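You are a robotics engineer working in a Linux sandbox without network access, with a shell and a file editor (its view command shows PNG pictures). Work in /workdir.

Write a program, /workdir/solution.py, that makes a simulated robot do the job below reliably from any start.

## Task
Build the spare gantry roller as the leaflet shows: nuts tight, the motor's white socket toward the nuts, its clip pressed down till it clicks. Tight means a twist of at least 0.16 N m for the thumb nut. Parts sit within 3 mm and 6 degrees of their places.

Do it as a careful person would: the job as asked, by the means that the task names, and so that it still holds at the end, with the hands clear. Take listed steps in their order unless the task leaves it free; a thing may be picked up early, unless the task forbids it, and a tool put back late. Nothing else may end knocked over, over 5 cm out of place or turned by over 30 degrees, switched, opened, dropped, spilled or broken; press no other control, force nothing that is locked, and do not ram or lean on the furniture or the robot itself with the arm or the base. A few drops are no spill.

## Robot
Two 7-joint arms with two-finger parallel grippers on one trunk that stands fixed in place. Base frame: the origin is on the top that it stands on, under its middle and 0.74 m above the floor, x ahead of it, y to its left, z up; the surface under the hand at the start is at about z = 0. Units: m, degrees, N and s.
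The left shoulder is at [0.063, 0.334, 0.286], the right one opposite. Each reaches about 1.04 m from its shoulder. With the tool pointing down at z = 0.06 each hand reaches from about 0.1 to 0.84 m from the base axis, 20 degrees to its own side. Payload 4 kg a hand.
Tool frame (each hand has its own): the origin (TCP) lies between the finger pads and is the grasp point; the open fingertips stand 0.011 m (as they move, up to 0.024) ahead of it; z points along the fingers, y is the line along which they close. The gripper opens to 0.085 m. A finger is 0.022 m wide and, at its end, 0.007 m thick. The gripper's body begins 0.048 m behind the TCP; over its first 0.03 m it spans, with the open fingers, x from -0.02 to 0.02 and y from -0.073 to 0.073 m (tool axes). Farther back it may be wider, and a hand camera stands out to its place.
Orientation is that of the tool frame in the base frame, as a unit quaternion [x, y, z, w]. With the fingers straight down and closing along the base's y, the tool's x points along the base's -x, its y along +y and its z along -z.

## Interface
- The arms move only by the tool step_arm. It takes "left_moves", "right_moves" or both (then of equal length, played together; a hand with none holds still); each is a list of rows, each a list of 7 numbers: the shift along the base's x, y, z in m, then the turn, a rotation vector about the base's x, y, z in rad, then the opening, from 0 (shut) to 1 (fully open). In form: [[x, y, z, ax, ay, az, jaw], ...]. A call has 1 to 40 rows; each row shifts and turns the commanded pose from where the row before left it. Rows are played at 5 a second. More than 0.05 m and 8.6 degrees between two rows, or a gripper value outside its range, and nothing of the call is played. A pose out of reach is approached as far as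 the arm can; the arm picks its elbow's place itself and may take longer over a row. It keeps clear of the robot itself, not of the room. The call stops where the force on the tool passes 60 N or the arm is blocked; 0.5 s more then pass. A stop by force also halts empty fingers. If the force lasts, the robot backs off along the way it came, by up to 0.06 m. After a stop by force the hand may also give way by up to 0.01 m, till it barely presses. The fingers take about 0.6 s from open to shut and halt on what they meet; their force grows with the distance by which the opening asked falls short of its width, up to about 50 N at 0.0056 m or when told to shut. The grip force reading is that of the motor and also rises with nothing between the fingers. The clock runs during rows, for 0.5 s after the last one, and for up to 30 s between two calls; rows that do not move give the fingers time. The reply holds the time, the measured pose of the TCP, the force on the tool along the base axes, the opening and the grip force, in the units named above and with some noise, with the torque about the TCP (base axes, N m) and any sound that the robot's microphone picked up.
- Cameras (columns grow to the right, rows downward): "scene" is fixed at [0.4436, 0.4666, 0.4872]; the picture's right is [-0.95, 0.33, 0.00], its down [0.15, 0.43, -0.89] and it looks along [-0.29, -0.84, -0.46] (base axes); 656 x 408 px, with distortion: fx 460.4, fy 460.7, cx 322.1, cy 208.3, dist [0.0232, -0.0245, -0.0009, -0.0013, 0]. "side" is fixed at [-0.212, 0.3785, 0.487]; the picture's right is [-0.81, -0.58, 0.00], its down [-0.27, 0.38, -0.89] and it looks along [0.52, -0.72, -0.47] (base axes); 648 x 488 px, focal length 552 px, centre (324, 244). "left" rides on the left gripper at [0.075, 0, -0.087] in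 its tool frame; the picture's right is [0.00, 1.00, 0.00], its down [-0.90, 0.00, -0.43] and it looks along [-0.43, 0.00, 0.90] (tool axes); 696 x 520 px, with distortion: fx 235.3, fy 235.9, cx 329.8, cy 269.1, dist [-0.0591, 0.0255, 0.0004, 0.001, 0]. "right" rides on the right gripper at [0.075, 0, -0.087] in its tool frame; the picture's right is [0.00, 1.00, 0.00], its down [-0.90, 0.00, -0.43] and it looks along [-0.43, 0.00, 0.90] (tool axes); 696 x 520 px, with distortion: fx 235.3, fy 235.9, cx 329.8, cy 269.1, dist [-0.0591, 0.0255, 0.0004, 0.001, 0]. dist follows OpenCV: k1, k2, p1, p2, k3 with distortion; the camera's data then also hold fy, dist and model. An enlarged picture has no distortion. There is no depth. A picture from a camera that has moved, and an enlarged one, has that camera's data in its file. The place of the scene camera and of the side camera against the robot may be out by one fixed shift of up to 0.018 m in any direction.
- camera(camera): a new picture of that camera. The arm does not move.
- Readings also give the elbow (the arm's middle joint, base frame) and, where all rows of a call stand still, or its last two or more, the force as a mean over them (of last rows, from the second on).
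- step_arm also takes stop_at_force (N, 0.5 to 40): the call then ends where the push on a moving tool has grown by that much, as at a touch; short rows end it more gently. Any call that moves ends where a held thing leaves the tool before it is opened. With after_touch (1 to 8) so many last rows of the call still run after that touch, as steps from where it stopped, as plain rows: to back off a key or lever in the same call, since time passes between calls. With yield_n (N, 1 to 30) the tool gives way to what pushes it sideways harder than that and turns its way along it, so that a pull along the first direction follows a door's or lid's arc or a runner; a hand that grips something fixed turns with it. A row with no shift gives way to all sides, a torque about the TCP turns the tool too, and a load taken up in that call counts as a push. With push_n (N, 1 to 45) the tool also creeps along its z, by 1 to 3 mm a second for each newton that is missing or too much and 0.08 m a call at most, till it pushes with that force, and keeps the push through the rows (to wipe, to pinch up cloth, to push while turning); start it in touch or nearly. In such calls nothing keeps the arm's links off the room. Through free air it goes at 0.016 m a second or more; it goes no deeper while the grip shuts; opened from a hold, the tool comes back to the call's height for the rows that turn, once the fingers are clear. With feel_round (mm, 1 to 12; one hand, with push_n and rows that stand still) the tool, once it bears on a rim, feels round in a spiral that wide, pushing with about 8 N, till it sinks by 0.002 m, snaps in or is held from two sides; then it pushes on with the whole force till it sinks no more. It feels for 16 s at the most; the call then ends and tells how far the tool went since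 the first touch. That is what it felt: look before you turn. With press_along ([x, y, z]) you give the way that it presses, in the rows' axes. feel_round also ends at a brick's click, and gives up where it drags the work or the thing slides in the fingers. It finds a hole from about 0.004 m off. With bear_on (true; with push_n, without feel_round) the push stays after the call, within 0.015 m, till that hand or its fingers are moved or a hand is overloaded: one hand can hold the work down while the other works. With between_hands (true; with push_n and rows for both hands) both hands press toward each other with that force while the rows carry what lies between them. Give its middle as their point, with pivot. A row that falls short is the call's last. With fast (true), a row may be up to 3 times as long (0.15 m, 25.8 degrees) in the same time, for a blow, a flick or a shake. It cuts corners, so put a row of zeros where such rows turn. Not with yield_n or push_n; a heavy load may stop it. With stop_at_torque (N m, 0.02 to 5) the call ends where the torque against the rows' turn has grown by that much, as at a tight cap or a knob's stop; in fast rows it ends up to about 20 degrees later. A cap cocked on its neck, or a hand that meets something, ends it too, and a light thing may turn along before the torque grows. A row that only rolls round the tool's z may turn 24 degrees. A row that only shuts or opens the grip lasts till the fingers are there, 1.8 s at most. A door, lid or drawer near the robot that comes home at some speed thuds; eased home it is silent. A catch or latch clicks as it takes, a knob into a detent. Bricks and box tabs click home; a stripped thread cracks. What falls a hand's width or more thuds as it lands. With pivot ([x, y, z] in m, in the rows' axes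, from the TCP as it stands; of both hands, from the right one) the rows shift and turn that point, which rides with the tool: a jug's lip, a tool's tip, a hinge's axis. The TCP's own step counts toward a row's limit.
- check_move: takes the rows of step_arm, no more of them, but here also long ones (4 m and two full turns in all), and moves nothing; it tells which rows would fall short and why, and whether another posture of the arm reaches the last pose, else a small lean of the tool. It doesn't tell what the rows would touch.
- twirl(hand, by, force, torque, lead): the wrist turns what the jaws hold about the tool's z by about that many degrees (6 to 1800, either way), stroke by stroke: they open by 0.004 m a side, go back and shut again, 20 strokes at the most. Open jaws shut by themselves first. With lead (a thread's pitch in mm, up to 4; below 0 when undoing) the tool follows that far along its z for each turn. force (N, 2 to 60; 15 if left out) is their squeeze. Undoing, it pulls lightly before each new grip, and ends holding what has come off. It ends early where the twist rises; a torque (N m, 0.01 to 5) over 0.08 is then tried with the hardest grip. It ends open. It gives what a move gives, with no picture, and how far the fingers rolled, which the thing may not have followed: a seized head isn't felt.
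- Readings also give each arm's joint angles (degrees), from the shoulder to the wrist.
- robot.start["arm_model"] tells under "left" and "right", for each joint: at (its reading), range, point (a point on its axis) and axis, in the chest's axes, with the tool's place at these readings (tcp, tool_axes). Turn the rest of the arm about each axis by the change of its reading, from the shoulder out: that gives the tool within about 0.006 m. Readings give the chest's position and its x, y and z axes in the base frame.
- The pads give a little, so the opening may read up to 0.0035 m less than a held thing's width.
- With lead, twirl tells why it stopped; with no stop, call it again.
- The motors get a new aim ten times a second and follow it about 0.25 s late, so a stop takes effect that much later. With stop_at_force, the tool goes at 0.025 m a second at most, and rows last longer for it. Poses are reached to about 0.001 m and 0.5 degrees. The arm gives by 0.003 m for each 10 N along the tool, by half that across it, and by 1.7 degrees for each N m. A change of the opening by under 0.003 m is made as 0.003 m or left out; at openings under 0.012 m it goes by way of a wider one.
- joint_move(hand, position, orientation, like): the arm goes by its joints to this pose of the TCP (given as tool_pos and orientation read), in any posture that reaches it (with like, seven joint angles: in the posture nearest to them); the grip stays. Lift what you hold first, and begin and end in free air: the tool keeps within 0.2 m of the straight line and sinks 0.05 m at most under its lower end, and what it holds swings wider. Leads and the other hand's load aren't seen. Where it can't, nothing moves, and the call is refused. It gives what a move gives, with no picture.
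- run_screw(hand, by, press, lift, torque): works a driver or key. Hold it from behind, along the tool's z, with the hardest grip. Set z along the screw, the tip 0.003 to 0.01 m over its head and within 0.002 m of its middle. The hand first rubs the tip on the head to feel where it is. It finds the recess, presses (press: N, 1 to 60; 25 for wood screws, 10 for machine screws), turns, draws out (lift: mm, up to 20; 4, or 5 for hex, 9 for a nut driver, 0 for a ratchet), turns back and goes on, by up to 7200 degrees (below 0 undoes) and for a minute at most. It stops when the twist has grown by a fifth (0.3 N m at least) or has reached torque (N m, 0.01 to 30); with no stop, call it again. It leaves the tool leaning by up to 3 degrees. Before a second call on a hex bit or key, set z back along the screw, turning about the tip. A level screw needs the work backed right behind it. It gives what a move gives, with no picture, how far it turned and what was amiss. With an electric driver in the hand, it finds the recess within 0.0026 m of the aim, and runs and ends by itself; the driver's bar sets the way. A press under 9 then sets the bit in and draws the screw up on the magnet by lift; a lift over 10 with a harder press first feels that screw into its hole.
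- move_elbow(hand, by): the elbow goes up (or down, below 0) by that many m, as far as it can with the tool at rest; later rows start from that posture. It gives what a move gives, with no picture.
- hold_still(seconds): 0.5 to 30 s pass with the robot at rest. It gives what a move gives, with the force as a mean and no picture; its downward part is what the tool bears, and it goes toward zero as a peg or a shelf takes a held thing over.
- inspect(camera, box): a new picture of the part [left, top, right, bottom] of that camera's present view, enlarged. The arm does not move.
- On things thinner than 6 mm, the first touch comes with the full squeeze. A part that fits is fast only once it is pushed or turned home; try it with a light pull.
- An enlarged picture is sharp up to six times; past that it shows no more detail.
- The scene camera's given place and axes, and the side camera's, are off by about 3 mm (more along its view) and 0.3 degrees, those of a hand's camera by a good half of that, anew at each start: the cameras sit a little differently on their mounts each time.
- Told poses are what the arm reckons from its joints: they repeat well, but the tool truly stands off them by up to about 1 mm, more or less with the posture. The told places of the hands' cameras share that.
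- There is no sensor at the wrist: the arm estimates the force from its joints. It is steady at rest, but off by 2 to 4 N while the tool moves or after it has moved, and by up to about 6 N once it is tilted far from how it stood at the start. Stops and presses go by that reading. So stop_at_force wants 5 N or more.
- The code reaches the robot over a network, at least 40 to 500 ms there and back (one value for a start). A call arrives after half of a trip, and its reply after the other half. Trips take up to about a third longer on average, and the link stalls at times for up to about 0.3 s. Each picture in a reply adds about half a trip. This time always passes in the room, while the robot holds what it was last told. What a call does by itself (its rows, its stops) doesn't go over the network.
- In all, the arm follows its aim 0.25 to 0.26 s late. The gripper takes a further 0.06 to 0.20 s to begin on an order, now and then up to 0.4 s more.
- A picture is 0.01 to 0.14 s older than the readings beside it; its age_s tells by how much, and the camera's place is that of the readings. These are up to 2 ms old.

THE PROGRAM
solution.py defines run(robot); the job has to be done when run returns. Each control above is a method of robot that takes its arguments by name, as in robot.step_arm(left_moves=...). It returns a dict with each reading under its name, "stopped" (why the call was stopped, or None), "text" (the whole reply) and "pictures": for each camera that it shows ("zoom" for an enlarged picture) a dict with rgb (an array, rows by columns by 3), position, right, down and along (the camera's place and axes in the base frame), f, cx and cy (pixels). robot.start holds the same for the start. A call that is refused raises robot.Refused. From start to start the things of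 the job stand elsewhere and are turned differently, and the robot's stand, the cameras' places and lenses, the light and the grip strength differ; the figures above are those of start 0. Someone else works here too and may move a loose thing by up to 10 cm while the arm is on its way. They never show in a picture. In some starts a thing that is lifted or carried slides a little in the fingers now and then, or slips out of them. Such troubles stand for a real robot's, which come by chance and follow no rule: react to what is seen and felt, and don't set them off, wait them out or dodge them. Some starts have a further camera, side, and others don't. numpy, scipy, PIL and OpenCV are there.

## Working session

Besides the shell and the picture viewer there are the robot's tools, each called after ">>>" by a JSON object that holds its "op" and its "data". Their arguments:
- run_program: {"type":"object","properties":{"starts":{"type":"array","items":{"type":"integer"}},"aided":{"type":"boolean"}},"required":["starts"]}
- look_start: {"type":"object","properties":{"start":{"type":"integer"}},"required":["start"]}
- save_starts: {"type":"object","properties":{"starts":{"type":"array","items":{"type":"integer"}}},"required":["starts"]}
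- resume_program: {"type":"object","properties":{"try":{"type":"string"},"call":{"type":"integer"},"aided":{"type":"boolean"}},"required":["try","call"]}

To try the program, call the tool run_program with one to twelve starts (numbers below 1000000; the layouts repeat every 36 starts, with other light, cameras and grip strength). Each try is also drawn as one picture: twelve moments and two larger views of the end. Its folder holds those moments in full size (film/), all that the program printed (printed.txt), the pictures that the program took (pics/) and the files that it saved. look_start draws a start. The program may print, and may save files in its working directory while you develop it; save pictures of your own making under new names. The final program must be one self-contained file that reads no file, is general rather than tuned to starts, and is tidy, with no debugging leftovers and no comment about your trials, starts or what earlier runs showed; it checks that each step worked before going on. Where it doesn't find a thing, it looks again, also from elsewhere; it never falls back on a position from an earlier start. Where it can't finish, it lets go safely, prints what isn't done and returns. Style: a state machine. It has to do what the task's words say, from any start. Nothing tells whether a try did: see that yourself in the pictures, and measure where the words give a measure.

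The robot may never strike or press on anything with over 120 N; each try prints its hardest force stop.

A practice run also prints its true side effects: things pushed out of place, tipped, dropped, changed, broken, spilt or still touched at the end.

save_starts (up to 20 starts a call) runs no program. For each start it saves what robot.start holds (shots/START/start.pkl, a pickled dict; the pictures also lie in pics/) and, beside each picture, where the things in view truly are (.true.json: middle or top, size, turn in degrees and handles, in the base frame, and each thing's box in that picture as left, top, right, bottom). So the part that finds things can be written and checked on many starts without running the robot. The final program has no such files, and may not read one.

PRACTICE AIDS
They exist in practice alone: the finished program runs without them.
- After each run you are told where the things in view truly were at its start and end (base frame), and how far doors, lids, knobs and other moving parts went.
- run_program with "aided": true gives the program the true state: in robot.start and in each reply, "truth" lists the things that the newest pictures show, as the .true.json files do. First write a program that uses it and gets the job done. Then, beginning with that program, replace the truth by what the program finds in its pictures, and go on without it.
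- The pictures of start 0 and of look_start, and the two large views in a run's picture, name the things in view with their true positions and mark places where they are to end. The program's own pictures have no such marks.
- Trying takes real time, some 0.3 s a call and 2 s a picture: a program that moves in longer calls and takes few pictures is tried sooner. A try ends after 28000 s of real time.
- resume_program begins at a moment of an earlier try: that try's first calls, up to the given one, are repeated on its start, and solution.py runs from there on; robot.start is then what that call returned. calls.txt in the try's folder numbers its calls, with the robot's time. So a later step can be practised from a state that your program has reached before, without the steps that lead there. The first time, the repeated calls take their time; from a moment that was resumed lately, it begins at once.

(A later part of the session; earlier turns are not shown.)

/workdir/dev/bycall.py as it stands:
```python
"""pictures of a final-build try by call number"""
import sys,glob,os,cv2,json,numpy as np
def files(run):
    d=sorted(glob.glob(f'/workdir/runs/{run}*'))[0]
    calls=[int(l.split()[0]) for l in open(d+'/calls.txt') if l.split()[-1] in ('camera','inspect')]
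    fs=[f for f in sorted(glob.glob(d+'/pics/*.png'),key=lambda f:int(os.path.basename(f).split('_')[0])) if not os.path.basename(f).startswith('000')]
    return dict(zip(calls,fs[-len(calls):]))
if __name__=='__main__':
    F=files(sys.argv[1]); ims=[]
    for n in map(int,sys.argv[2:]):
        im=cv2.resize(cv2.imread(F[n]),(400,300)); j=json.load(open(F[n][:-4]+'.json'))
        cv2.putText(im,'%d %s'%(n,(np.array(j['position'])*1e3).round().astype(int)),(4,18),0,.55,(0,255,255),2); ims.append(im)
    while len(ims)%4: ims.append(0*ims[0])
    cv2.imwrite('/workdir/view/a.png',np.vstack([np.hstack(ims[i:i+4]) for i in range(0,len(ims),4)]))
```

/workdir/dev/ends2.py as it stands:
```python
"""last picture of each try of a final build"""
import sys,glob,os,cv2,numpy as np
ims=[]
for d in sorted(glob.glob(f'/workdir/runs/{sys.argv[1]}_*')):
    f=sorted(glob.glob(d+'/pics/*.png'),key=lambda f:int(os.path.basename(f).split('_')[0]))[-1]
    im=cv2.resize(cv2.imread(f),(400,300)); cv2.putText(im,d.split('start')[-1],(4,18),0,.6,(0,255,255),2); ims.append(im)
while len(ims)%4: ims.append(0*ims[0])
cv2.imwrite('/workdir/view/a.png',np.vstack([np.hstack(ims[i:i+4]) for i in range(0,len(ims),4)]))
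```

>>> {"op": "run_program", "data": {"starts": [3316,3353,3392,3430,3469,3506,3543,3581]}}

```text
start 3316: the program ran to its end; ended at 1029 s after 451 calls; force stops 0; side effects: none; picture: runs/047_start3316/film.png
truly, at the start (base frame, m): spacer middle [0.229, 0.272, 0.005], turned 128.0 degrees; spacer middle [0.254, 0.106, 0.005], turned -123.0 degrees; grooved wheel middle [0.394, -0.154, 0.007], turned 20.0 degrees; spacer middle [0.314, 0.104, 0.005], turned -169.0 degrees; spacer middle [0.33, 0.37, 0.005], turned 53.0 degrees; grooved wheel middle [0.144, 0.024, 0.007], turned 162.0 degrees; spacer middle [0.161, -0.063, 0.005], turned 77.0 degrees; spacer middle [0.142, 0.335, 0.005], turned -102.0 degrees; grooved wheel middle [0.411, -0.082, 0.007], turned 163.0 degrees; belt idler middle [0.198, 0.229, 0.006], turned -164.0 degrees; belt idler middle [0.21, 0.165, 0.006], turned 82.0 degrees; motor plate middle [0.276, -0.234, 0.023], turned -161.0 degrees; stepper motor middle [0.077, -0.13, 0.038], turned 94.0 degrees; thumb nut middle [0.142, -0.153, 0.009], turned -151.0 degrees; thumb nut middle [0.368, -0.405, 0.009], turned 159.0 degrees; thumb nut middle [0.12, -0.215, 0.009], turned 66.0 degrees
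truly, at the end (base frame, m): spacer middle [0.282, 0.012, 0.045], turned 107.0 degrees; spacer middle [0.28, -0.072, 0.021], turned -139.0 degrees; grooved wheel middle [0.23, -0.029, 0.033], turned 55.0 degrees; spacer middle [0.23, -0.029, 0.021], turned -170.0 degrees; spacer middle [0.28, -0.072, 0.045], turned 81.0 degrees; grooved wheel middle [0.282, 0.012, 0.033], turned 128.0 degrees; spacer middle [0.282, 0.012, 0.021], turned 59.0 degrees; spacer middle [0.229, -0.03, 0.045], turned -76.0 degrees; grooved wheel middle [0.28, -0.072, 0.033], turned -169.0 degrees; belt idler middle [0.307, -0.044, 0.037], turned 146.0 degrees; belt idler middle [0.307, -0.016, 0.037], turned 55.0 degrees; motor plate middle [0.284, -0.03, 0.061], turned -91.0 degrees; stepper motor middle [0.326, -0.031, 0.067], turned -91.0 degrees; thumb nut middle [0.28, -0.072, 0.067], turned 171.0 degrees; thumb nut middle [0.281, 0.012, 0.067], turned 119.0 degrees; thumb nut middle [0.229, -0.029, 0.067], turned -16.0 degrees
insert: the plate does not go down
insert: the plate does not go down
A nut stands fast at a twist of 0.94 N m.
A nut stands fast at a twist of 0.38 N m.
A nut stands fast at a twist of 0.41 N m.
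The clip has clicked; the gantry roller is built.

start 3353: the program ran to its end; ended at 958 s after 416 calls; force stops 0; side effects: none; picture: runs/047_start3353/film.png
truly, at the start (base frame, m): spacer middle [0.363, 0.226, 0.005], turned 53.0 degrees; spacer middle [0.259, 0.275, 0.005], turned 108.0 degrees; grooved wheel middle [0.365, 0.093, 0.007], turned -179.0 degrees; spacer middle [0.243, 0.092, 0.005], turned 38.0 degrees; spacer middle [0.253, 0.155, 0.005], turned -24.0 degrees; grooved wheel middle [0.44, 0.049, 0.007], turned -112.0 degrees; spacer middle [0.094, -0.021, 0.005], turned -122.0 degrees; spacer middle [0.46, 0.229, 0.005], turned 25.0 degrees; grooved wheel middle [0.186, 0.271, 0.007], turned -114.0 degrees; belt idler middle [0.126, 0.041, 0.006], turned -102.0 degrees; belt idler middle [0.219, 0.194, 0.006], turned 160.0 degrees; motor plate middle [0.334, -0.209, 0.02], turned -99.0 degrees; stepper motor middle [0.45, -0.383, 0.038], turned -167.0 degrees; thumb nut middle [0.405, -0.152, 0.009], turned 56.0 degrees; thumb nut middle [0.168, -0.042, 0.009], turned -165.0 degrees; thumb nut middle [0.448, -0.25, 0.009], turned 74.0 degrees
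truly, at the end (base frame, m): spacer middle [0.23, -0.029, 0.021], turned 53.0 degrees; spacer middle [0.282, 0.013, 0.045], turned 92.0 degrees; grooved wheel middle [0.282, 0.012, 0.033], turned -164.0 degrees; spacer middle [0.282, 0.012, 0.021], turned 39.0 degrees; spacer middle [0.281, -0.071, 0.021], turned -39.0 degrees; grooved wheel middle [0.281, -0.071, 0.033], turned -114.0 degrees; spacer middle [0.23, -0.029, 0.045], turned -117.0 degrees; spacer middle [0.281, -0.071, 0.045], turned 24.0 degrees; grooved wheel middle [0.23, -0.029, 0.033], turned -112.0 degrees; belt idler middle [0.307, -0.044, 0.037], turned -100.0 degrees; belt idler middle [0.307, -0.016, 0.037], turned 143.0 degrees; motor plate middle [0.284, -0.029, 0.061], turned -90.0 degrees; stepper motor middle [0.326, -0.029, 0.067], turned -90.0 degrees; thumb nut middle [0.281, -0.072, 0.067], turned 12.0 degrees; thumb nut middle [0.282, 0.012, 0.067], turned 7.0 degrees; thumb nut middle [0.23, -0.029, 0.067], turned 2.0 degrees
bring: the right arm was stopped: stopped (right hand): the held thing left the tool; the commanded pose is now the measured one
A nut stands fast at a twist of 0.55 N m.
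A nut stands fast at a twist of 0.47 N m.
A nut stands fast at a twist of 0.49 N m.
The clip has clicked; the gantry roller is built.

start 3392: the program ran to its end; ended at 1164 s after 469 calls; force stops 0; side effects: none; picture: runs/047_start3392/film.png
truly, at the start (base frame, m): spacer middle [0.225, 0.086, 0.005], turned 172.0 degrees; spacer middle [0.226, 0.196, 0.005], turned -49.0 degrees; grooved wheel middle [0.298, 0.157, 0.007], turned 125.0 degrees; spacer middle [0.234, 0.137, 0.005], turned 49.0 degrees; spacer middle [0.131, 0.044, 0.005], turned 147.0 degrees; grooved wheel middle [0.299, 0.078, 0.007], turned 50.0 degrees; spacer middle [0.366, 0.291, 0.005], turned -165.0 degrees; spacer middle [0.21, -0.159, 0.005], turned -74.0 degrees; grooved wheel middle [0.456, 0.195, 0.007], turned -144.0 degrees; belt idler middle [0.184, 0.258, 0.006], turned 136.0 degrees; belt idler middle [0.399, 0.144, 0.006], turned 75.0 degrees; motor plate middle [0.228, -0.275, 0.024], turned 92.0 degrees; stepper motor middle [0.183, -0.52, 0.038], turned -132.0 degrees; thumb nut middle [0.492, -0.416, 0.009], turned -146.0 degrees; thumb nut middle [0.09, -0.432, 0.009], turned -101.0 degrees; thumb nut middle [0.065, -0.162, 0.009], turned 142.0 degrees
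truly, at the end (base frame, m): spacer middle [0.231, -0.071, 0.021], turned 156.0 degrees; spacer middle [0.231, -0.071, 0.045], turned -66.0 degrees; grooved wheel middle [0.231, -0.071, 0.033], turned 106.0 degrees; spacer middle [0.232, 0.013, 0.045], turned 35.0 degrees; spacer middle [0.18, -0.029, 0.021], turned 116.0 degrees; grooved wheel middle [0.232, 0.013, 0.033], turned 61.0 degrees; spacer middle [0.18, -0.029, 0.045], turned -172.0 degrees; spacer middle [0.232, 0.013, 0.021], turned -50.0 degrees; grooved wheel middle [0.18, -0.029, 0.033], turned -131.0 degrees; belt idler middle [0.257, -0.044, 0.037], turned 113.0 degrees; belt idler middle [0.258, -0.016, 0.037], turned 83.0 degrees; motor plate middle [0.234, -0.029, 0.061], turned -90.0 degrees; stepper motor middle [0.276, -0.029, 0.067], turned -90.0 degrees; thumb nut middle [0.232, 0.012, 0.067], turned -85.0 degrees; thumb nut middle [0.18, -0.029, 0.067], turned -70.0 degrees; thumb nut middle [0.231, -0.072, 0.067], turned 69.0 degrees
pick: the fingers did not get the spacer
A nut stands fast at a twist of 0.42 N m.
A nut stands fast at a twist of 0.39 N m.
approach: no clear route for the right arm
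approach: no clear route for the right arm
approach: no clear route for the right arm
approach: no clear route for the right arm
approach: no clear route for the right arm
approach: no clear route for the right arm
approach: no clear route for the right arm
approach: no clear route for the right arm
bring: no clear route for the right arm
A nut stands fast at a twist of 0.46 N m.
The clip has clicked; the gantry roller is built.

start 3430: the program ran to its end; ended at 1249 s after 542 calls; force stops 0; side effects: none; picture: runs/047_start3430/film.png
truly, at the start (base frame, m): spacer middle [0.406, -0.196, 0.005], turned 15.0 degrees; spacer middle [0.31, -0.019, 0.005], turned 13.0 degrees; grooved wheel middle [0.295, 0.193, 0.007], turned 77.0 degrees; spacer middle [0.18, -0.17, 0.005], turned 93.0 degrees; spacer middle [0.075, 0.006, 0.005], turned -96.0 degrees; grooved wheel middle [0.339, 0.034, 0.007], turned -86.0 degrees; spacer middle [0.414, -0.108, 0.005], turned -69.0 degrees; spacer middle [0.218, 0.252, 0.005], turned 108.0 degrees; grooved wheel middle [0.238, 0.013, 0.007], turned -179.0 degrees; belt idler middle [0.175, 0.021, 0.006], turned 113.0 degrees; belt idler middle [0.265, 0.063, 0.006], turned 149.0 degrees; motor plate middle [0.204, -0.334, 0.019], turned -10.0 degrees; stepper motor middle [0.163, -0.607, 0.038], turned -66.0 degrees; thumb nut middle [0.421, -0.272, 0.009], turned -49.0 degrees; thumb nut middle [0.435, -0.428, 0.009], turned 34.0 degrees; thumb nut middle [0.429, -0.574, 0.009], turned -91.0 degrees
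truly, at the end (base frame, m): spacer middle [0.23, -0.131, 0.045], turned -127.0 degrees; spacer middle [0.281, -0.172, 0.021], turned 1.0 degrees; grooved wheel middle [0.23, -0.131, 0.033], turned 13.0 degrees; spacer middle [0.28, -0.088, 0.045], turned 153.0 degrees; grooved wheel middle [0.282, -0.172, 0.033], turned -72.0 degrees; spacer middle [0.281, -0.088, 0.021], turned -10.0 degrees; spacer middle [0.229, -0.131, 0.021], turned 139.0 degrees; grooved wheel middle [0.281, -0.088, 0.033], turned 150.0 degrees; belt idler middle [0.307, -0.144, 0.037], turned 67.0 degrees; belt idler middle [0.307, -0.116, 0.037], turned 149.0 degrees; motor plate middle [0.284, -0.131, 0.061], turned -90.0 degrees; stepper motor middle [0.326, -0.131, 0.067], turned -90.0 degrees; thumb nut middle [0.281, -0.088, 0.067], turned -139.0 degrees; thumb nut middle [0.282, -0.172, 0.067], turned 82.0 degrees; thumb nut middle [0.23, -0.131, 0.067], turned -141.0 degrees; motor clip middle [0.218, 0.071, 0.025], turned -91.0 degrees
bring: the right arm was stopped: stopped (right hand): the held thing left the tool; the commanded pose is now the measured one
pick: the fingers did not get the wheel
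A nut stands fast at a twist of 0.56 N m.
A nut stands fast at a twist of 0.37 N m.
A nut stands fast at a twist of 0.27 N m.
bring: the right arm was stopped: stopped (right hand): the held thing left the tool; the commanded pose is now the measured one
approach: the clip is not where it was
insert: the clip does not go down
insert: the clip does not go down
insert: the clip does not go down
insert: the clip does not go down
insert: the clip does not go down
insert: the clip does not go down
insert: the clip does not go down
approach: the clip is not where it was
Not done: clip

start 3469: the program ran to its end; ended at 1009 s after 477 calls; force stops 0; side effects: none; picture: runs/047_start3469/film.png
truly, at the start (base frame, m): spacer middle [0.271, 0.119, 0.005], turned 119.0 degrees; spacer middle [0.419, 0.134, 0.005], turned -66.0 degrees; grooved wheel middle [0.029, 0.171, 0.007], turned 110.0 degrees; spacer middle [0.175, 0.049, 0.005], turned -58.0 degrees; spacer middle [0.384, -0.028, 0.005], turned 129.0 degrees; grooved wheel middle [0.097, 0.08, 0.007], turned -112.0 degrees; spacer middle [0.235, -0.129, 0.005], turned -121.0 degrees; spacer middle [0.234, 0.107, 0.005], turned -130.0 degrees; grooved wheel middle [0.129, -0.02, 0.007], turned 46.0 degrees; belt idler middle [0.202, 0.339, 0.006], turned -137.0 degrees; belt idler middle [0.356, 0.201, 0.006], turned 111.0 degrees; motor plate middle [0.38, -0.184, 0.025], turned -106.0 degrees; stepper motor middle [0.018, -0.241, 0.038], turned -180.0 degrees; thumb nut middle [0.21, -0.207, 0.009], turned 167.0 degrees; thumb nut middle [0.138, -0.469, 0.009], turned 162.0 degrees; thumb nut middle [0.32, -0.483, 0.009], turned 168.0 degrees
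truly, at the end (base frame, m): spacer middle [0.28, -0.072, 0.045], turned 101.0 degrees; spacer middle [0.23, -0.029, 0.045], turned -56.0 degrees; grooved wheel middle [0.229, -0.029, 0.033], turned 115.0 degrees; spacer middle [0.282, 0.012, 0.045], turned -74.0 degrees; spacer middle [0.281, 0.013, 0.021], turned 109.0 degrees; grooved wheel middle [0.28, -0.072, 0.033], turned -128.0 degrees; spacer middle [0.23, -0.029, 0.021], turned -103.0 degrees; spacer middle [0.28, -0.072, 0.021], turned -148.0 degrees; grooved wheel middle [0.282, 0.012, 0.033], turned 1.0 degrees; belt idler middle [0.307, -0.016, 0.037], turned -166.0 degrees; belt idler middle [0.307, -0.044, 0.037], turned 118.0 degrees; motor plate middle [0.284, -0.03, 0.061], turned -91.0 degrees; stepper motor middle [0.326, -0.03, 0.067], turned -91.0 degrees; thumb nut middle [0.28, -0.072, 0.067], turned 91.0 degrees; thumb nut middle [0.23, -0.029, 0.067], turned 64.0 degrees; thumb nut middle [0.282, 0.012, 0.067], turned -112.0 degrees
pick: the fingers did not get the idler
bring: the right arm was stopped: stopped (right hand): the held thing left the tool; the commanded pose is now the measured one
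A nut stands fast at a twist of 0.49 N m.
A nut stands fast at a twist of 0.42 N m.
A nut stands fast at a twist of 0.29 N m.
The clip has clicked; the gantry roller is built.

start 3506: the program ran to its end; ended at 1022 s after 447 calls; force stops 0; side effects: none; picture: runs/047_start3506/film.png
truly, at the start (base frame, m): spacer middle [0.332, -0.004, 0.005], turned 6.0 degrees; spacer middle [0.387, 0.048, 0.005], turned 121.0 degrees; grooved wheel middle [0.28, 0.236, 0.007], turned -122.0 degrees; spacer middle [0.284, 0.154, 0.005], turned -153.0 degrees; spacer middle [0.123, -0.047, 0.005], turned -158.0 degrees; grooved wheel middle [0.34, 0.116, 0.007], turned -177.0 degrees; spacer middle [0.162, 0.282, 0.005], turned -121.0 degrees; spacer middle [0.114, 0.034, 0.005], turned 124.0 degrees; grooved wheel middle [0.368, 0.253, 0.007], turned -59.0 degrees; belt idler middle [0.107, 0.12, 0.006], turned 25.0 degrees; belt idler middle [0.007, 0.142, 0.006], turned -144.0 degrees; motor plate middle [0.155, -0.141, 0.025], turned -122.0 degrees; stepper motor middle [0.357, -0.108, 0.038], turned -102.0 degrees; thumb nut middle [0.293, -0.267, 0.009], turned -90.0 degrees; thumb nut middle [0.348, -0.262, 0.009], turned -133.0 degrees; thumb nut middle [0.373, -0.342, 0.009], turned -162.0 degrees
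truly, at the end (base frame, m): spacer middle [0.232, 0.063, 0.021], turned 3.0 degrees; spacer middle [0.231, -0.021, 0.045], turned 134.0 degrees; grooved wheel middle [0.231, -0.021, 0.033], turned -120.0 degrees; spacer middle [0.231, -0.022, 0.021], turned -155.0 degrees; spacer middle [0.18, 0.02, 0.021], turned -159.0 degrees; grooved wheel middle [0.232, 0.063, 0.033], turned -174.0 degrees; spacer middle [0.18, 0.021, 0.045], turned -81.0 degrees; spacer middle [0.232, 0.063, 0.045], turned 104.0 degrees; grooved wheel middle [0.18, 0.02, 0.033], turned -60.0 degrees; belt idler middle [0.258, 0.034, 0.037], turned -9.0 degrees; motor plate middle [0.234, 0.021, 0.061], turned -90.0 degrees; stepper motor middle [0.277, 0.021, 0.067], turned -90.0 degrees; thumb nut middle [0.18, 0.021, 0.067], turned -177.0 degrees; thumb nut middle [0.232, 0.062, 0.067], turned -158.0 degrees; thumb nut middle [0.231, -0.022, 0.067], turned -147.0 degrees; motor clip middle [0.279, 0.021, 0.083], turned -90.0 degrees
pick: the fingers did not get the wheel
A nut stands fast at a twist of 0.36 N m.
A nut stands fast at a twist of 0.41 N m.
A nut stands fast at a twist of 0.46 N m.
The clip has clicked; the gantry roller is built.

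start 3543: the program ran to its end; ended at 996 s after 435 calls; force stops 0; side effects: none; picture: runs/047_start3543/film.png
truly, at the start (base frame, m): spacer middle [0.278, 0.284, 0.005], turned -25.0 degrees; spacer middle [0.236, 0.187, 0.005], turned 17.0 degrees; grooved wheel middle [0.288, 0.126, 0.007], turned 128.0 degrees; spacer middle [0.34, 0.221, 0.005], turned 128.0 degrees; spacer middle [0.391, -0.124, 0.005], turned -153.0 degrees; grooved wheel middle [0.102, 0.019, 0.007], turned 11.0 degrees; spacer middle [0.409, 0.101, 0.005], turned 84.0 degrees; spacer middle [0.189, 0.064, 0.005], turned -3.0 degrees; grooved wheel middle [0.386, 0.285, 0.007], turned 160.0 degrees; belt idler middle [0.11, 0.251, 0.006], turned 77.0 degrees; belt idler middle [0.363, 0.11, 0.006], turned 1.0 degrees; motor plate middle [0.299, -0.19, 0.025], turned -178.0 degrees; stepper motor middle [0.337, -0.344, 0.038], turned 51.0 degrees; thumb nut middle [0.232, -0.313, 0.009], turned -133.0 degrees; thumb nut middle [0.453, -0.43, 0.009], turned -84.0 degrees; thumb nut middle [0.501, -0.319, 0.009], turned 21.0 degrees
truly, at the end (base frame, m): spacer middle [0.229, -0.03, 0.045], turned -42.0 degrees; spacer middle [0.281, 0.012, 0.045], turned 0.0 degrees; grooved wheel middle [0.281, 0.011, 0.033], turned 113.0 degrees; spacer middle [0.28, -0.073, 0.045], turned 113.0 degrees; spacer middle [0.281, 0.012, 0.021], turned -124.0 degrees; grooved wheel middle [0.229, -0.03, 0.033], turned -16.0 degrees; spacer middle [0.229, -0.03, 0.021], turned 97.0 degrees; spacer middle [0.28, -0.073, 0.021], turned -32.0 degrees; grooved wheel middle [0.28, -0.073, 0.033], turned 143.0 degrees; belt idler middle [0.307, -0.045, 0.037], turned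 26.0 degrees; belt idler middle [0.307, -0.017, 0.037], turned 6.0 degrees; motor plate middle [0.283, -0.031, 0.061], turned -91.0 degrees; stepper motor middle [0.326, -0.032, 0.067], turned -91.0 degrees; thumb nut middle [0.229, -0.03, 0.067], turned 131.0 degrees; thumb nut middle [0.28, -0.072, 0.067], turned -116.0 degrees; thumb nut middle [0.281, 0.012, 0.067], turned -84.0 degrees
pick: the fingers did not get the idler
A nut stands fast at a twist of 0.42 N m.
A nut stands fast at a twist of 0.33 N m.
A nut stands fast at a twist of 0.55 N m.
The clip has clicked; the gantry roller is built.

start 3581: the program ran to its end; ended at 1048 s after 430 calls; force stops 0; side effects: none; picture: runs/047_start3581/film.png
truly, at the start (base frame, m): spacer middle [0.312, 0.411, 0.005], turned -164.0 degrees; spacer middle [0.182, 0.14, 0.005], turned 103.0 degrees; grooved wheel middle [0.211, 0.412, 0.007], turned 168.0 degrees; spacer middle [0.092, 0.13, 0.005], turned -91.0 degrees; spacer middle [0.307, 0.303, 0.005], turned -39.0 degrees; grooved wheel middle [0.421, 0.537, 0.007], turned -96.0 degrees; spacer middle [0.396, 0.429, 0.005], turned 142.0 degrees; spacer middle [0.316, 0.545, 0.005], turned -130.0 degrees; grooved wheel middle [0.073, 0.228, 0.007], turned -133.0 degrees; belt idler middle [0.327, 0.452, 0.006], turned 158.0 degrees; belt idler middle [0.191, 0.467, 0.006], turned -26.0 degrees; motor plate middle [0.144, -0.065, 0.02], turned 74.0 degrees; stepper motor middle [0.395, -0.238, 0.038], turned -141.0 degrees; thumb nut middle [0.505, -0.074, 0.009], turned 169.0 degrees; thumb nut middle [0.336, -0.167, 0.009], turned -144.0 degrees; thumb nut middle [0.392, 0.137, 0.009], turned -174.0 degrees
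truly, at the end (base frame, m): spacer middle [0.282, 0.213, 0.045], turned -134.0 degrees; grooved wheel middle [0.281, 0.128, 0.033], turned 123.0 degrees; spacer middle [0.23, 0.171, 0.021], turned -104.0 degrees; spacer middle [0.281, 0.128, 0.021], turned -42.0 degrees; grooved wheel middle [0.23, 0.171, 0.033], turned -156.0 degrees; spacer middle [0.281, 0.129, 0.045], turned 172.0 degrees; spacer middle [0.23, 0.171, 0.045], turned -54.0 degrees; grooved wheel middle [0.282, 0.212, 0.033], turned 140.0 degrees; belt idler middle [0.307, 0.156, 0.037], turned 26.0 degrees; belt idler middle [0.308, 0.184, 0.037], turned -20.0 degrees; motor plate middle [0.284, 0.171, 0.061], turned -90.0 degrees; stepper motor middle [0.326, 0.171, 0.067], turned -90.0 degrees; thumb nut middle [0.281, 0.128, 0.067], turned 130.0 degrees; thumb nut middle [0.23, 0.171, 0.067], turned 109.0 degrees; thumb nut middle [0.282, 0.212, 0.067], turned 30.0 degrees; motor clip middle [0.329, 0.17, 0.083], turned 90.0 degrees
pick: the fingers did not get the spacer
A nut stands fast at a twist of 0.32 N m.
A nut stands fast at a twist of 0.34 N m.
A nut stands fast at a twist of 0.31 N m.
The clip has clicked; the gantry roller is built.
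```

```bash
cd /workdir
python dev/ends2.py 047; cp view/a.png view/b.png; awk '$2>930' runs/047_start3430/calls.txt | awk '{printf "%s:%s:%s ", $1, int($2), substr($4,1,4)}'
```

```text
437:933:join 438:933:insp 439:937:step 440:939:step 441:941:step 442:946:join 443:948:step 444:949:step 445:951:join 446:951:came 447:952:insp 448:954:step 449:958:join 450:958:insp 451:960:step 452:962:join 453:962:came 454:962:insp 455:966:join 456:966:came 457:966:insp 458:967:insp 459:970:join 460:971:came 461:971:insp 462:972:insp 463:973:insp 464:976:join 465:976:came 466:976:insp 467:977:insp 468:979:insp 469:983:join 470:983:came 471:983:insp 472:984:insp 473:985:insp 474:986:step 475:998:join 476:998:insp 477:1003:step 478:1005:step 479:1007:step 480:1009:join 481:1010:join 482:1010:insp 483:1011:insp 484:1013:step 485:1030:step 486:1032:step 487:1041:join 488:1042:insp 489:1042:insp 490:1044:step 491:1062:step 492:1063:step 493:1064:join 494:1064:insp 495:1065:insp 496:1067:step 497:1084:step 498:1086:step 499:1095:join 500:1095:insp 501:1096:insp 502:1098:step 503:1115:step 504:1117:step 505:1123:join 506:1124:join 507:1124:insp 508:1130:step 509:1131:step 510:1133:step 511:1146:join 512:1146:insp 513:1150:step 514:1152:step 515:1154:step 516:1157:join 517:1158:join 518:1158:insp 519:1158:insp 520:1161:step 521:1178:step 522:1179:step 523:1180:join 524:1180:insp 525:1181:insp 526:1183:step 527:1200:step 528:1202:step 529:1203:join 530:1203:insp 531:1203:insp 532:1206:step 533:1223:step 534:1224:step 535:1229:join 536:1230:join 537:1230:insp 538:1235:step 539:1236:step 540:1238:step 541:1248:join 542:1248:insp 
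```

View /workdir/view/b.png

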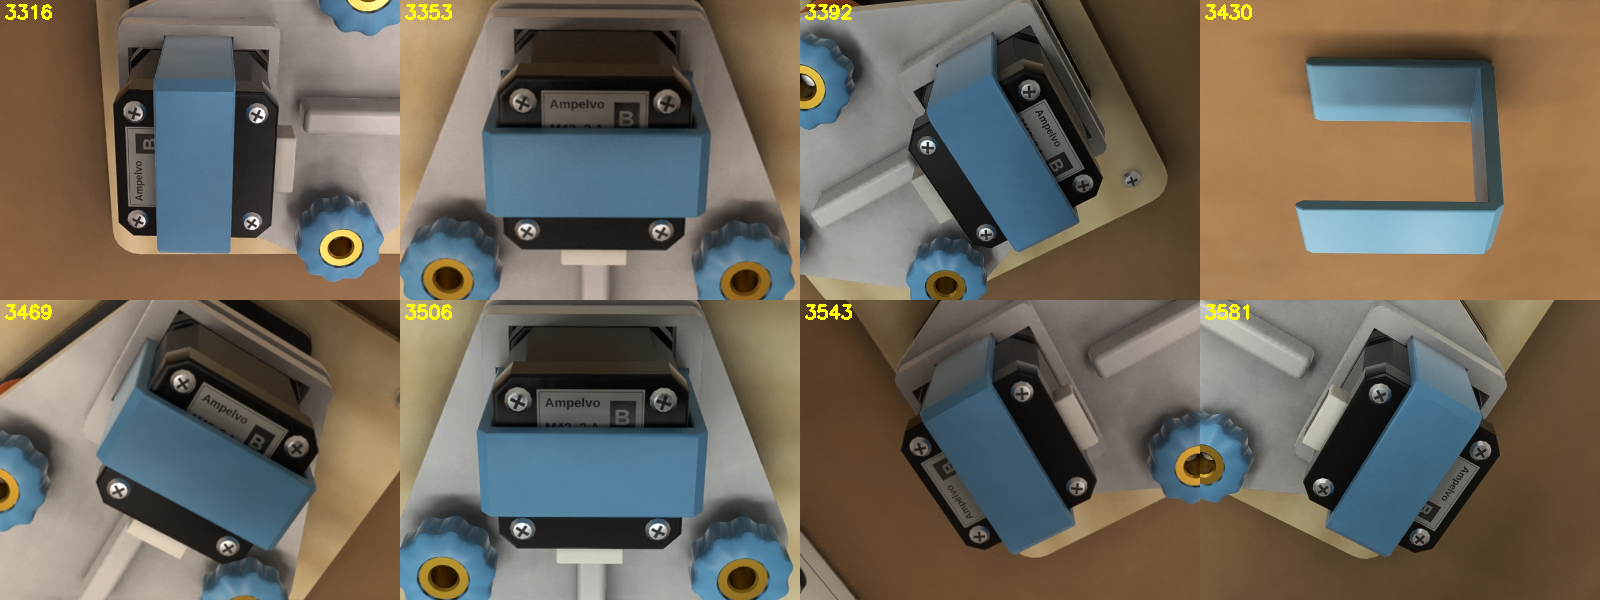

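```bash
cd /workdir && python dev/bycall.py 047_start3430 438 447 450 476 482 483 488 489 494 495 501 507 512 518 519 525
```

```text
(no output)
```

View /workdir/view/a.png

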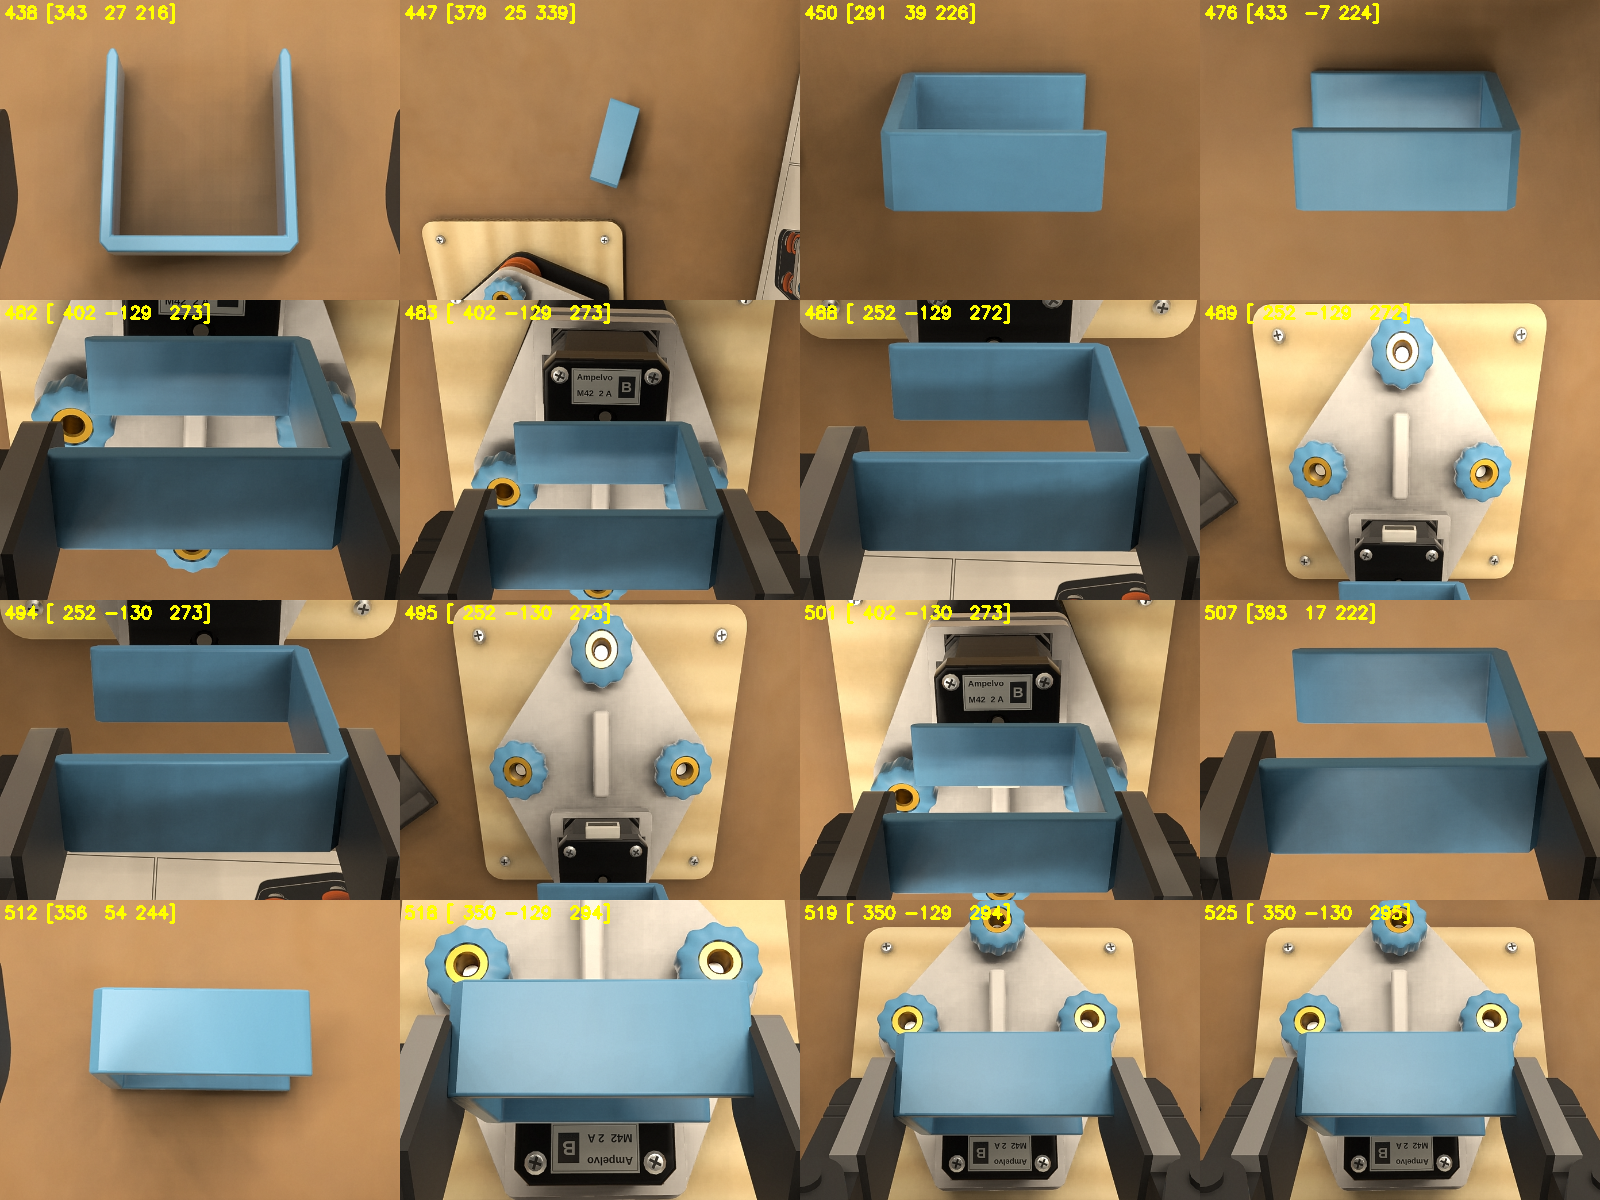

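```bash
cd /workdir && sed -n 30,272p src/f_bench.py
```

```text
def grid(low, high, spacing):
    xs, ys = (np.arange(a, b, spacing) for a, b in zip(low, high))
    return np.stack(np.broadcast_arrays(xs[:, None], ys[None, :], 0.0), -1)


def sees(view, points, blockers=()):
    result = view.inside(view.project(points)) & ((points - view.eye) @ view.pose[:3, 2] > 0)
    result[result] = ~hidden(points[result], view.eye, [*view.blockers, *blockers])
    return result


def overlooks(view, points, blockers=()):
    """Which points the view sees steeply enough for parts to be recognised there."""
    return (norm((points - view.eye)[:, :2]) < 0.8 * view.eye[2]) & sees(view, points, blockers)


def bench_shows(view, points, blockers=()):
    """For each point: whether the view sees it, and whether bare bench shows behind it."""
    seen = sees(view, points, blockers)
    return seen, seen & (view.colours_at(view.project(points), 1)[..., TABLE] > 0.5)


def learn_bench(view, jig):
    """Takes the bench's tint from the stretch on either side of the jig."""
    cells = carry(jig, grid((-0.25, -0.5), (0.15, 0.5), 0.01)).reshape(-1, 3)
    cells = cells[sees(view, cells, JIG.placed(jig)[:1])]
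    if len(cells) > 200:
        view.bench = np.median(tints(sample(view.tone(1)[0], view.project(cells)) ** 2), axis=0)


def find_jig(views):
    poses = [shift(0.35) @ turn("z", yaw) for yaw in range(-30, 31, 6)]
    fits = [fit([view], JIG, pose, leeway(10, 0.1, 0.1, 5), (8, 5, 3, 2))
            for _, pose in search(views, JIG, poses, (0.3, 0.7), 4 * MM, count=2) for view in views]
    best = max(fits, key=lambda found: found.score)
    return best.pose if best.score > 0.45 else None


def find_leaflet(views, jig):
    """The leaflet's solid; if it does not show, one that covers all the space beyond the jig."""
    poses = [jig @ shift(0.22) @ turn("z", yaw) for yaw in range(-16, 17, 2)]
    score, pose = search(views, LEAFLET, poses, (0.12, 0.2), 4 * MM)[0]
    if score * len(views) < 0.6:
        return box(140, 460, -320, 320, 0, 290).moved(jig)
    return LEAFLET.placed(fit(views, LEAFLET, pose, leeway(4, 0.1, 0.1, 2), (6, 4, 3)).pose)[0]


def find_walls(views, jig):
    """Walls stand where the bench is seen to end, beyond the jig and to its right."""
    cells = grid((-0.3, -1.0), (0.9, 0.6), 0.006)
    bare = np.any([bench_shows(view, carry(jig, cells))[1] for view in views], axis=0)
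    pieces, _ = ndimage.label(ndimage.binary_opening(bare, iterations=3))
    bench = cells[(pieces > 0) & (np.bincount(pieces.ravel())[pieces] > 250)] / MM
    far, right = bench[:, 0].max(initial=300), bench[:, 1].min(initial=-300)
    walls = box(far, far + 500, -2000, 2000, 0, 2000), box(-1500, 1500, right - 500, right, 0, 2000)
    return [wall.moved(jig) for wall in walls]


def map_clutter(views, room):
    """Points that fill whatever stands on the bench besides the known things."""
    cells = carry(room.jig, grid(*(WORK_AREA + [(0, 0), (0, 0.1)]), 0.004))
    small = room.small_things()
    known = room.tall_things() + small

    def carve(points):
        seen, bare = np.any([bench_shows(view, points, known) for view in views], axis=0)
        return seen, ~bare

    def before_known_thing(view, points):
        behind = view.eye + (points - view.eye) * view.eye[2] / (view.eye[2] - points[:, 2:])
        return sees(view, points, known) & hidden(behind, view.eye, small, 2 * MM)

    seen, covered = carve(cells + (0, 0, 0.002))
    loose = distance_to(known + room.walls, cells.reshape(-1, 3) + (0, 0, 0.002), 0.01).reshape(seen.shape) > 0.003
    loose &= cells[..., 0] > -0.03
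    footprint = ndimage.binary_opening(seen & covered & loose, np.ones((2, 2)))
    footprint = ndimage.binary_dilation(footprint, iterations=4, mask=covered & loose)
    column, points = cells[footprint], []
    for height in np.arange(0.002, 0.06, 0.005):
        column = column[carve(column + (0, 0, height))[1]]
        if height > 0.015:
            column = column[~np.any([before_known_thing(view, column + (0, 0, height)) for view in views], axis=0)]
        if not len(column):
            break
        points.append(column + (0, 0, height))
    return cKDTree(np.vstack(points)) if points else None


def thinned(clutter, view):
    """The clutter without the points through which the view shows bare bench."""
    points = [] if clutter is None else clutter.data[~bench_shows(view, clutter.data)[1]]
    return cKDTree(points) if len(points) else None


def is_upright(pose):
    return abs(pose[2, 2]) > 0.8


def has_tipped(shape, pose):
    return shape in (*ROUND, MOTOR) and not is_upright(pose)


def headings(shape, pose, step):
    """The turns about the vertical, so many degrees apart, that make a part look different."""
    if shape in ROUND and is_upright(pose):
        return np.arange(0, 36 if shape is NUT else 1, step)
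    return np.arange(0, 360 if shape in (PLATE, MOTOR, CLIP, NUT) else 180, step)


def best_of(fits):
    return max(fits, key=lambda found: found.score)


def stands_out(view, shape, pose):
    """The share of the ground round a ring that differs from it in colour."""
    spots = carry(pose, np.vstack([shape.colours(pose, view.eye)[0], (0, 0, 0)]))
    around = pose[:3, 3] + raised(circle(shape.solids[0].radius + 0.006, count=24), 0)
    own, ground = (tints(sample(view.tone(1)[0], view.project(points)) ** 2) for points in (spots, around))
    return np.clip(norm((ground - np.median(own, axis=0)) * (1, 1, 0.4)) / 0.12, 0, 1).mean()


def brightness(view, pose, spots):
    """The share of these spots (mm) on a motor in this pose that show as white or bright metal."""
    spots = carry(pose, np.array(spots) * MM)
    colours = view.colours_at(view.project(spots), 0.7 * MM / view.pixel_size(spots[0]))
    return (colours[:, GREY] * (1 - colours[:, DARK]) * sees(view, spots, MOTOR.placed(pose)[:3])).mean()


def shows_pulley(view, pose):
    """Many a dark thing is like the motor's body, so its pulley has to show too."""
    return brightness(view, pose, [(x, y, z) for x, y in circle(4, count=4) for z in (-25, -21, -17, -13)]) > 0.15


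def socket_light(view, pose):
    return brightness(view, pose, [(-25, y, z) for y in (-7, -2.5, 2.5, 7) for z in (37, 44)])


def rated(view, shape, found):
    """A part on its side shows few edges, which other things mimic; so its socket or its surroundings count too."""
    if shape is MOTOR and has_tipped(shape, found.pose):
        found.bonus = 0.5 * min(socket_light(view, found.pose), 0.3) - 0.08
    elif has_tipped(shape, found.pose):
        found.bonus = (1.2 * stands_out(view, shape, found.pose) - 1) * found.colour
    return found


def loose_fit(view, shape, pose, blockers, lifts, tilt):
    """The best fit from starts at other heights along the line of sight, level and tilted all ways."""
    leans = np.vstack([(0, 0), circle(tilt, count=5)])
    sight = (pose[:3, 3] - view.eye) / (pose[2, 3] - view.eye[2])
    starts = [nudged(pose, np.r_[lift * MM * sight, lean * DEG, 0]) for lift in lifts for lean in leans]
    reaches = np.array([2, 1.3, 0.8, 0.5]) * shape.pitch
    best = best_of(fit([view], shape, start, leeway(8, 8, 8, 8), reaches, blockers) for start in starts)
    return rated(view, shape, fit([view], shape, best.pose, leeway(5, 5, 5, 5), (1.5, 1, 0.7), blockers))


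def rolled_fit(view, pose, blockers):
    """The best fit of a motor that lies on any of its sides or edges, and maybe with one end raised."""
    middle = carry(pose, (0, 0, 0.024))
    level = shift(*middle) @ turn("z", np.arctan2(-pose[1, 2], -pose[0, 2]) / DEG)
    starts = [level @ turn("y", slope - 90) @ turn("z", roll) @ shift(z=-0.024)
              for slope in (-12, 0, 12) for roll in range(0, 360, 22)]
    rough = [fit([view], MOTOR, start, leeway(8, 5, 10, 10), (6, 4, 2.5), blockers) for start in starts]
    rough.sort(key=lambda found: -found.score)
    best = best_of(loose_fit(view, MOTOR, found.pose, blockers, (0,), 6) for found in rough[:4])
    lit = max((best.pose @ turn("z", roll) for roll in (0, 90, 180, 270)), key=lambda pose: socket_light(view, pose))
    if socket_light(view, lit) > socket_light(view, best.pose) + 0.2:
        return loose_fit(view, MOTOR, lit, blockers, (0,), 3)
    return best


def pin_down(view, shape, guess, reach, blockers=()):
    """The best fit of a part that lies within reach of the guess, about as the guess has it."""
    grain = max(shape.pitch * MM / 3, view.pixel_size(guess[:3, 3]))

    def fit_among(yaws):
        poses = [nudged(guess, np.array([0, 0, 0, 0, 0, yaw * DEG])) for yaw in yaws]
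        pose = search([view], shape, poses, reach, grain, blockers)[0][1]
        if shape is PLATE:
            return loose_fit(view, shape, pose, blockers, (0, 11), 10)
        reaches = np.array([2, 1.2, 0.7]) * grain / MM
        return rated(view, shape, fit([view], shape, pose, leeway(3, 1.5, 0.6, 6), reaches, blockers))

    if shape is MOTOR and has_tipped(shape, guess):
        flat = fit_among((-6, -3, 0, 3, 6))
        return max([flat, rolled_fit(view, flat.pose, blockers)],
                   key=lambda found: found.score + 0.5 * socket_light(view, found.pose))
    if has_tipped(shape, guess):
        return best_of(fit_among(yaw + np.array([-6, 0, 6])) for yaw in headings(shape, guess, 18))
    if shape in ROUND:
        return fit_among(headings(shape, guess, 6))
    quarters = (0, 90, 180, 270) if shape is MOTOR else (0,)
    return fit_among([quarter + yaw for quarter in quarters for yaw in (-6, -3, 0, 3, 6)])


def is_gone(view, part, room):
    """Whether the view plainly shows a loose ring's place without the ring."""
    if part.seated or part.shape not in ROUND or not overlooks(view, part.pose[None, :3, 3])[0]:
        return False
    found = pin_down(view, part.shape, part.pose, 0.004, room.small_things(part))
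    return found.seen > 0.9 and found.score < 0.35


def recognise(view, shapes, room, fallen=False, level=0.0):
    """The parts of these shapes that the view shows lying loose: on the bench, or at a level on the jig."""
    area = ((-0.09, -0.09), (0.1, 0.1)) if level else WORK_AREA
    cells = carry(room.jig, grid(*area, 0.02)).reshape(-1, 3)
    cells = cells[sees(view, cells + (0, 0, level))] + (0, 0, level)
    if not len(cells):
        return []
    middle, reach = (cells.min(0) + cells.max(0)) / 2, np.ptp(cells[:, :2], axis=0) / 2 + 0.01
    blockers = [solid for part in room.parts if part.seated or part.shape not in shapes for solid in part.solids()]
    blockers += BASE.placed(room.jig)[1:]
    barred = room.tall_things() + room.walls + JIG.placed(room.jig) + blockers

    def is_possible(pose, tipped):
        own, below = distance_to(barred, np.array([pose[:3, 3], (*pose[:2, 3], abs(level - 0.003))]), 0.01)
        return own > 0.004 * tipped and (below < 0) == (level > 0)

    parts = []
    for shape in shapes:
        for rest in RESTS[shape] + (FALLEN[shape] + PROPPED.get(shape, [])) * fallen:
            poses = [shift(*middle) @ turn("z", yaw) @ rest for yaw in headings(shape, rest, 12)]
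            grain, tipped = (1 if shape in ROUND else 2) * MM, has_tipped(shape, rest)
            hits = search([view], shape, poses, reach, grain, blockers, 40 if tipped else STOCK[shape] + 2)
            likely = [pose for score, pose in hits if score > 0.3 and is_possible(pose, tipped)]
            if shape is MOTOR and rest[2, 2] < 0.5:
                likely = [pose for pose in likely if shows_pulley(view, pose)][:2]
            elif tipped:
                likely = [pose for pose in likely if stands_out(view, shape, pose) > 0.85][:4]
            for pose in likely:
                found = pin_down(view, shape, pose, 4 * grain, blockers)
                part = Part(shape, found.pose, found.score)
                part.score -= 0.15 * sum(ghost.shape is shape and overlap(ghost, part) for ghost in room.ghosts)
                if part.score > (0.5 if tipped or level else 0.4):
                    parts = merged(parts, part)
        if shape not in (IDLER, SPACER):
            blockers = blockers + [solid for part in parts if part.shape is shape for solid in part.solids()]
    return parts
```

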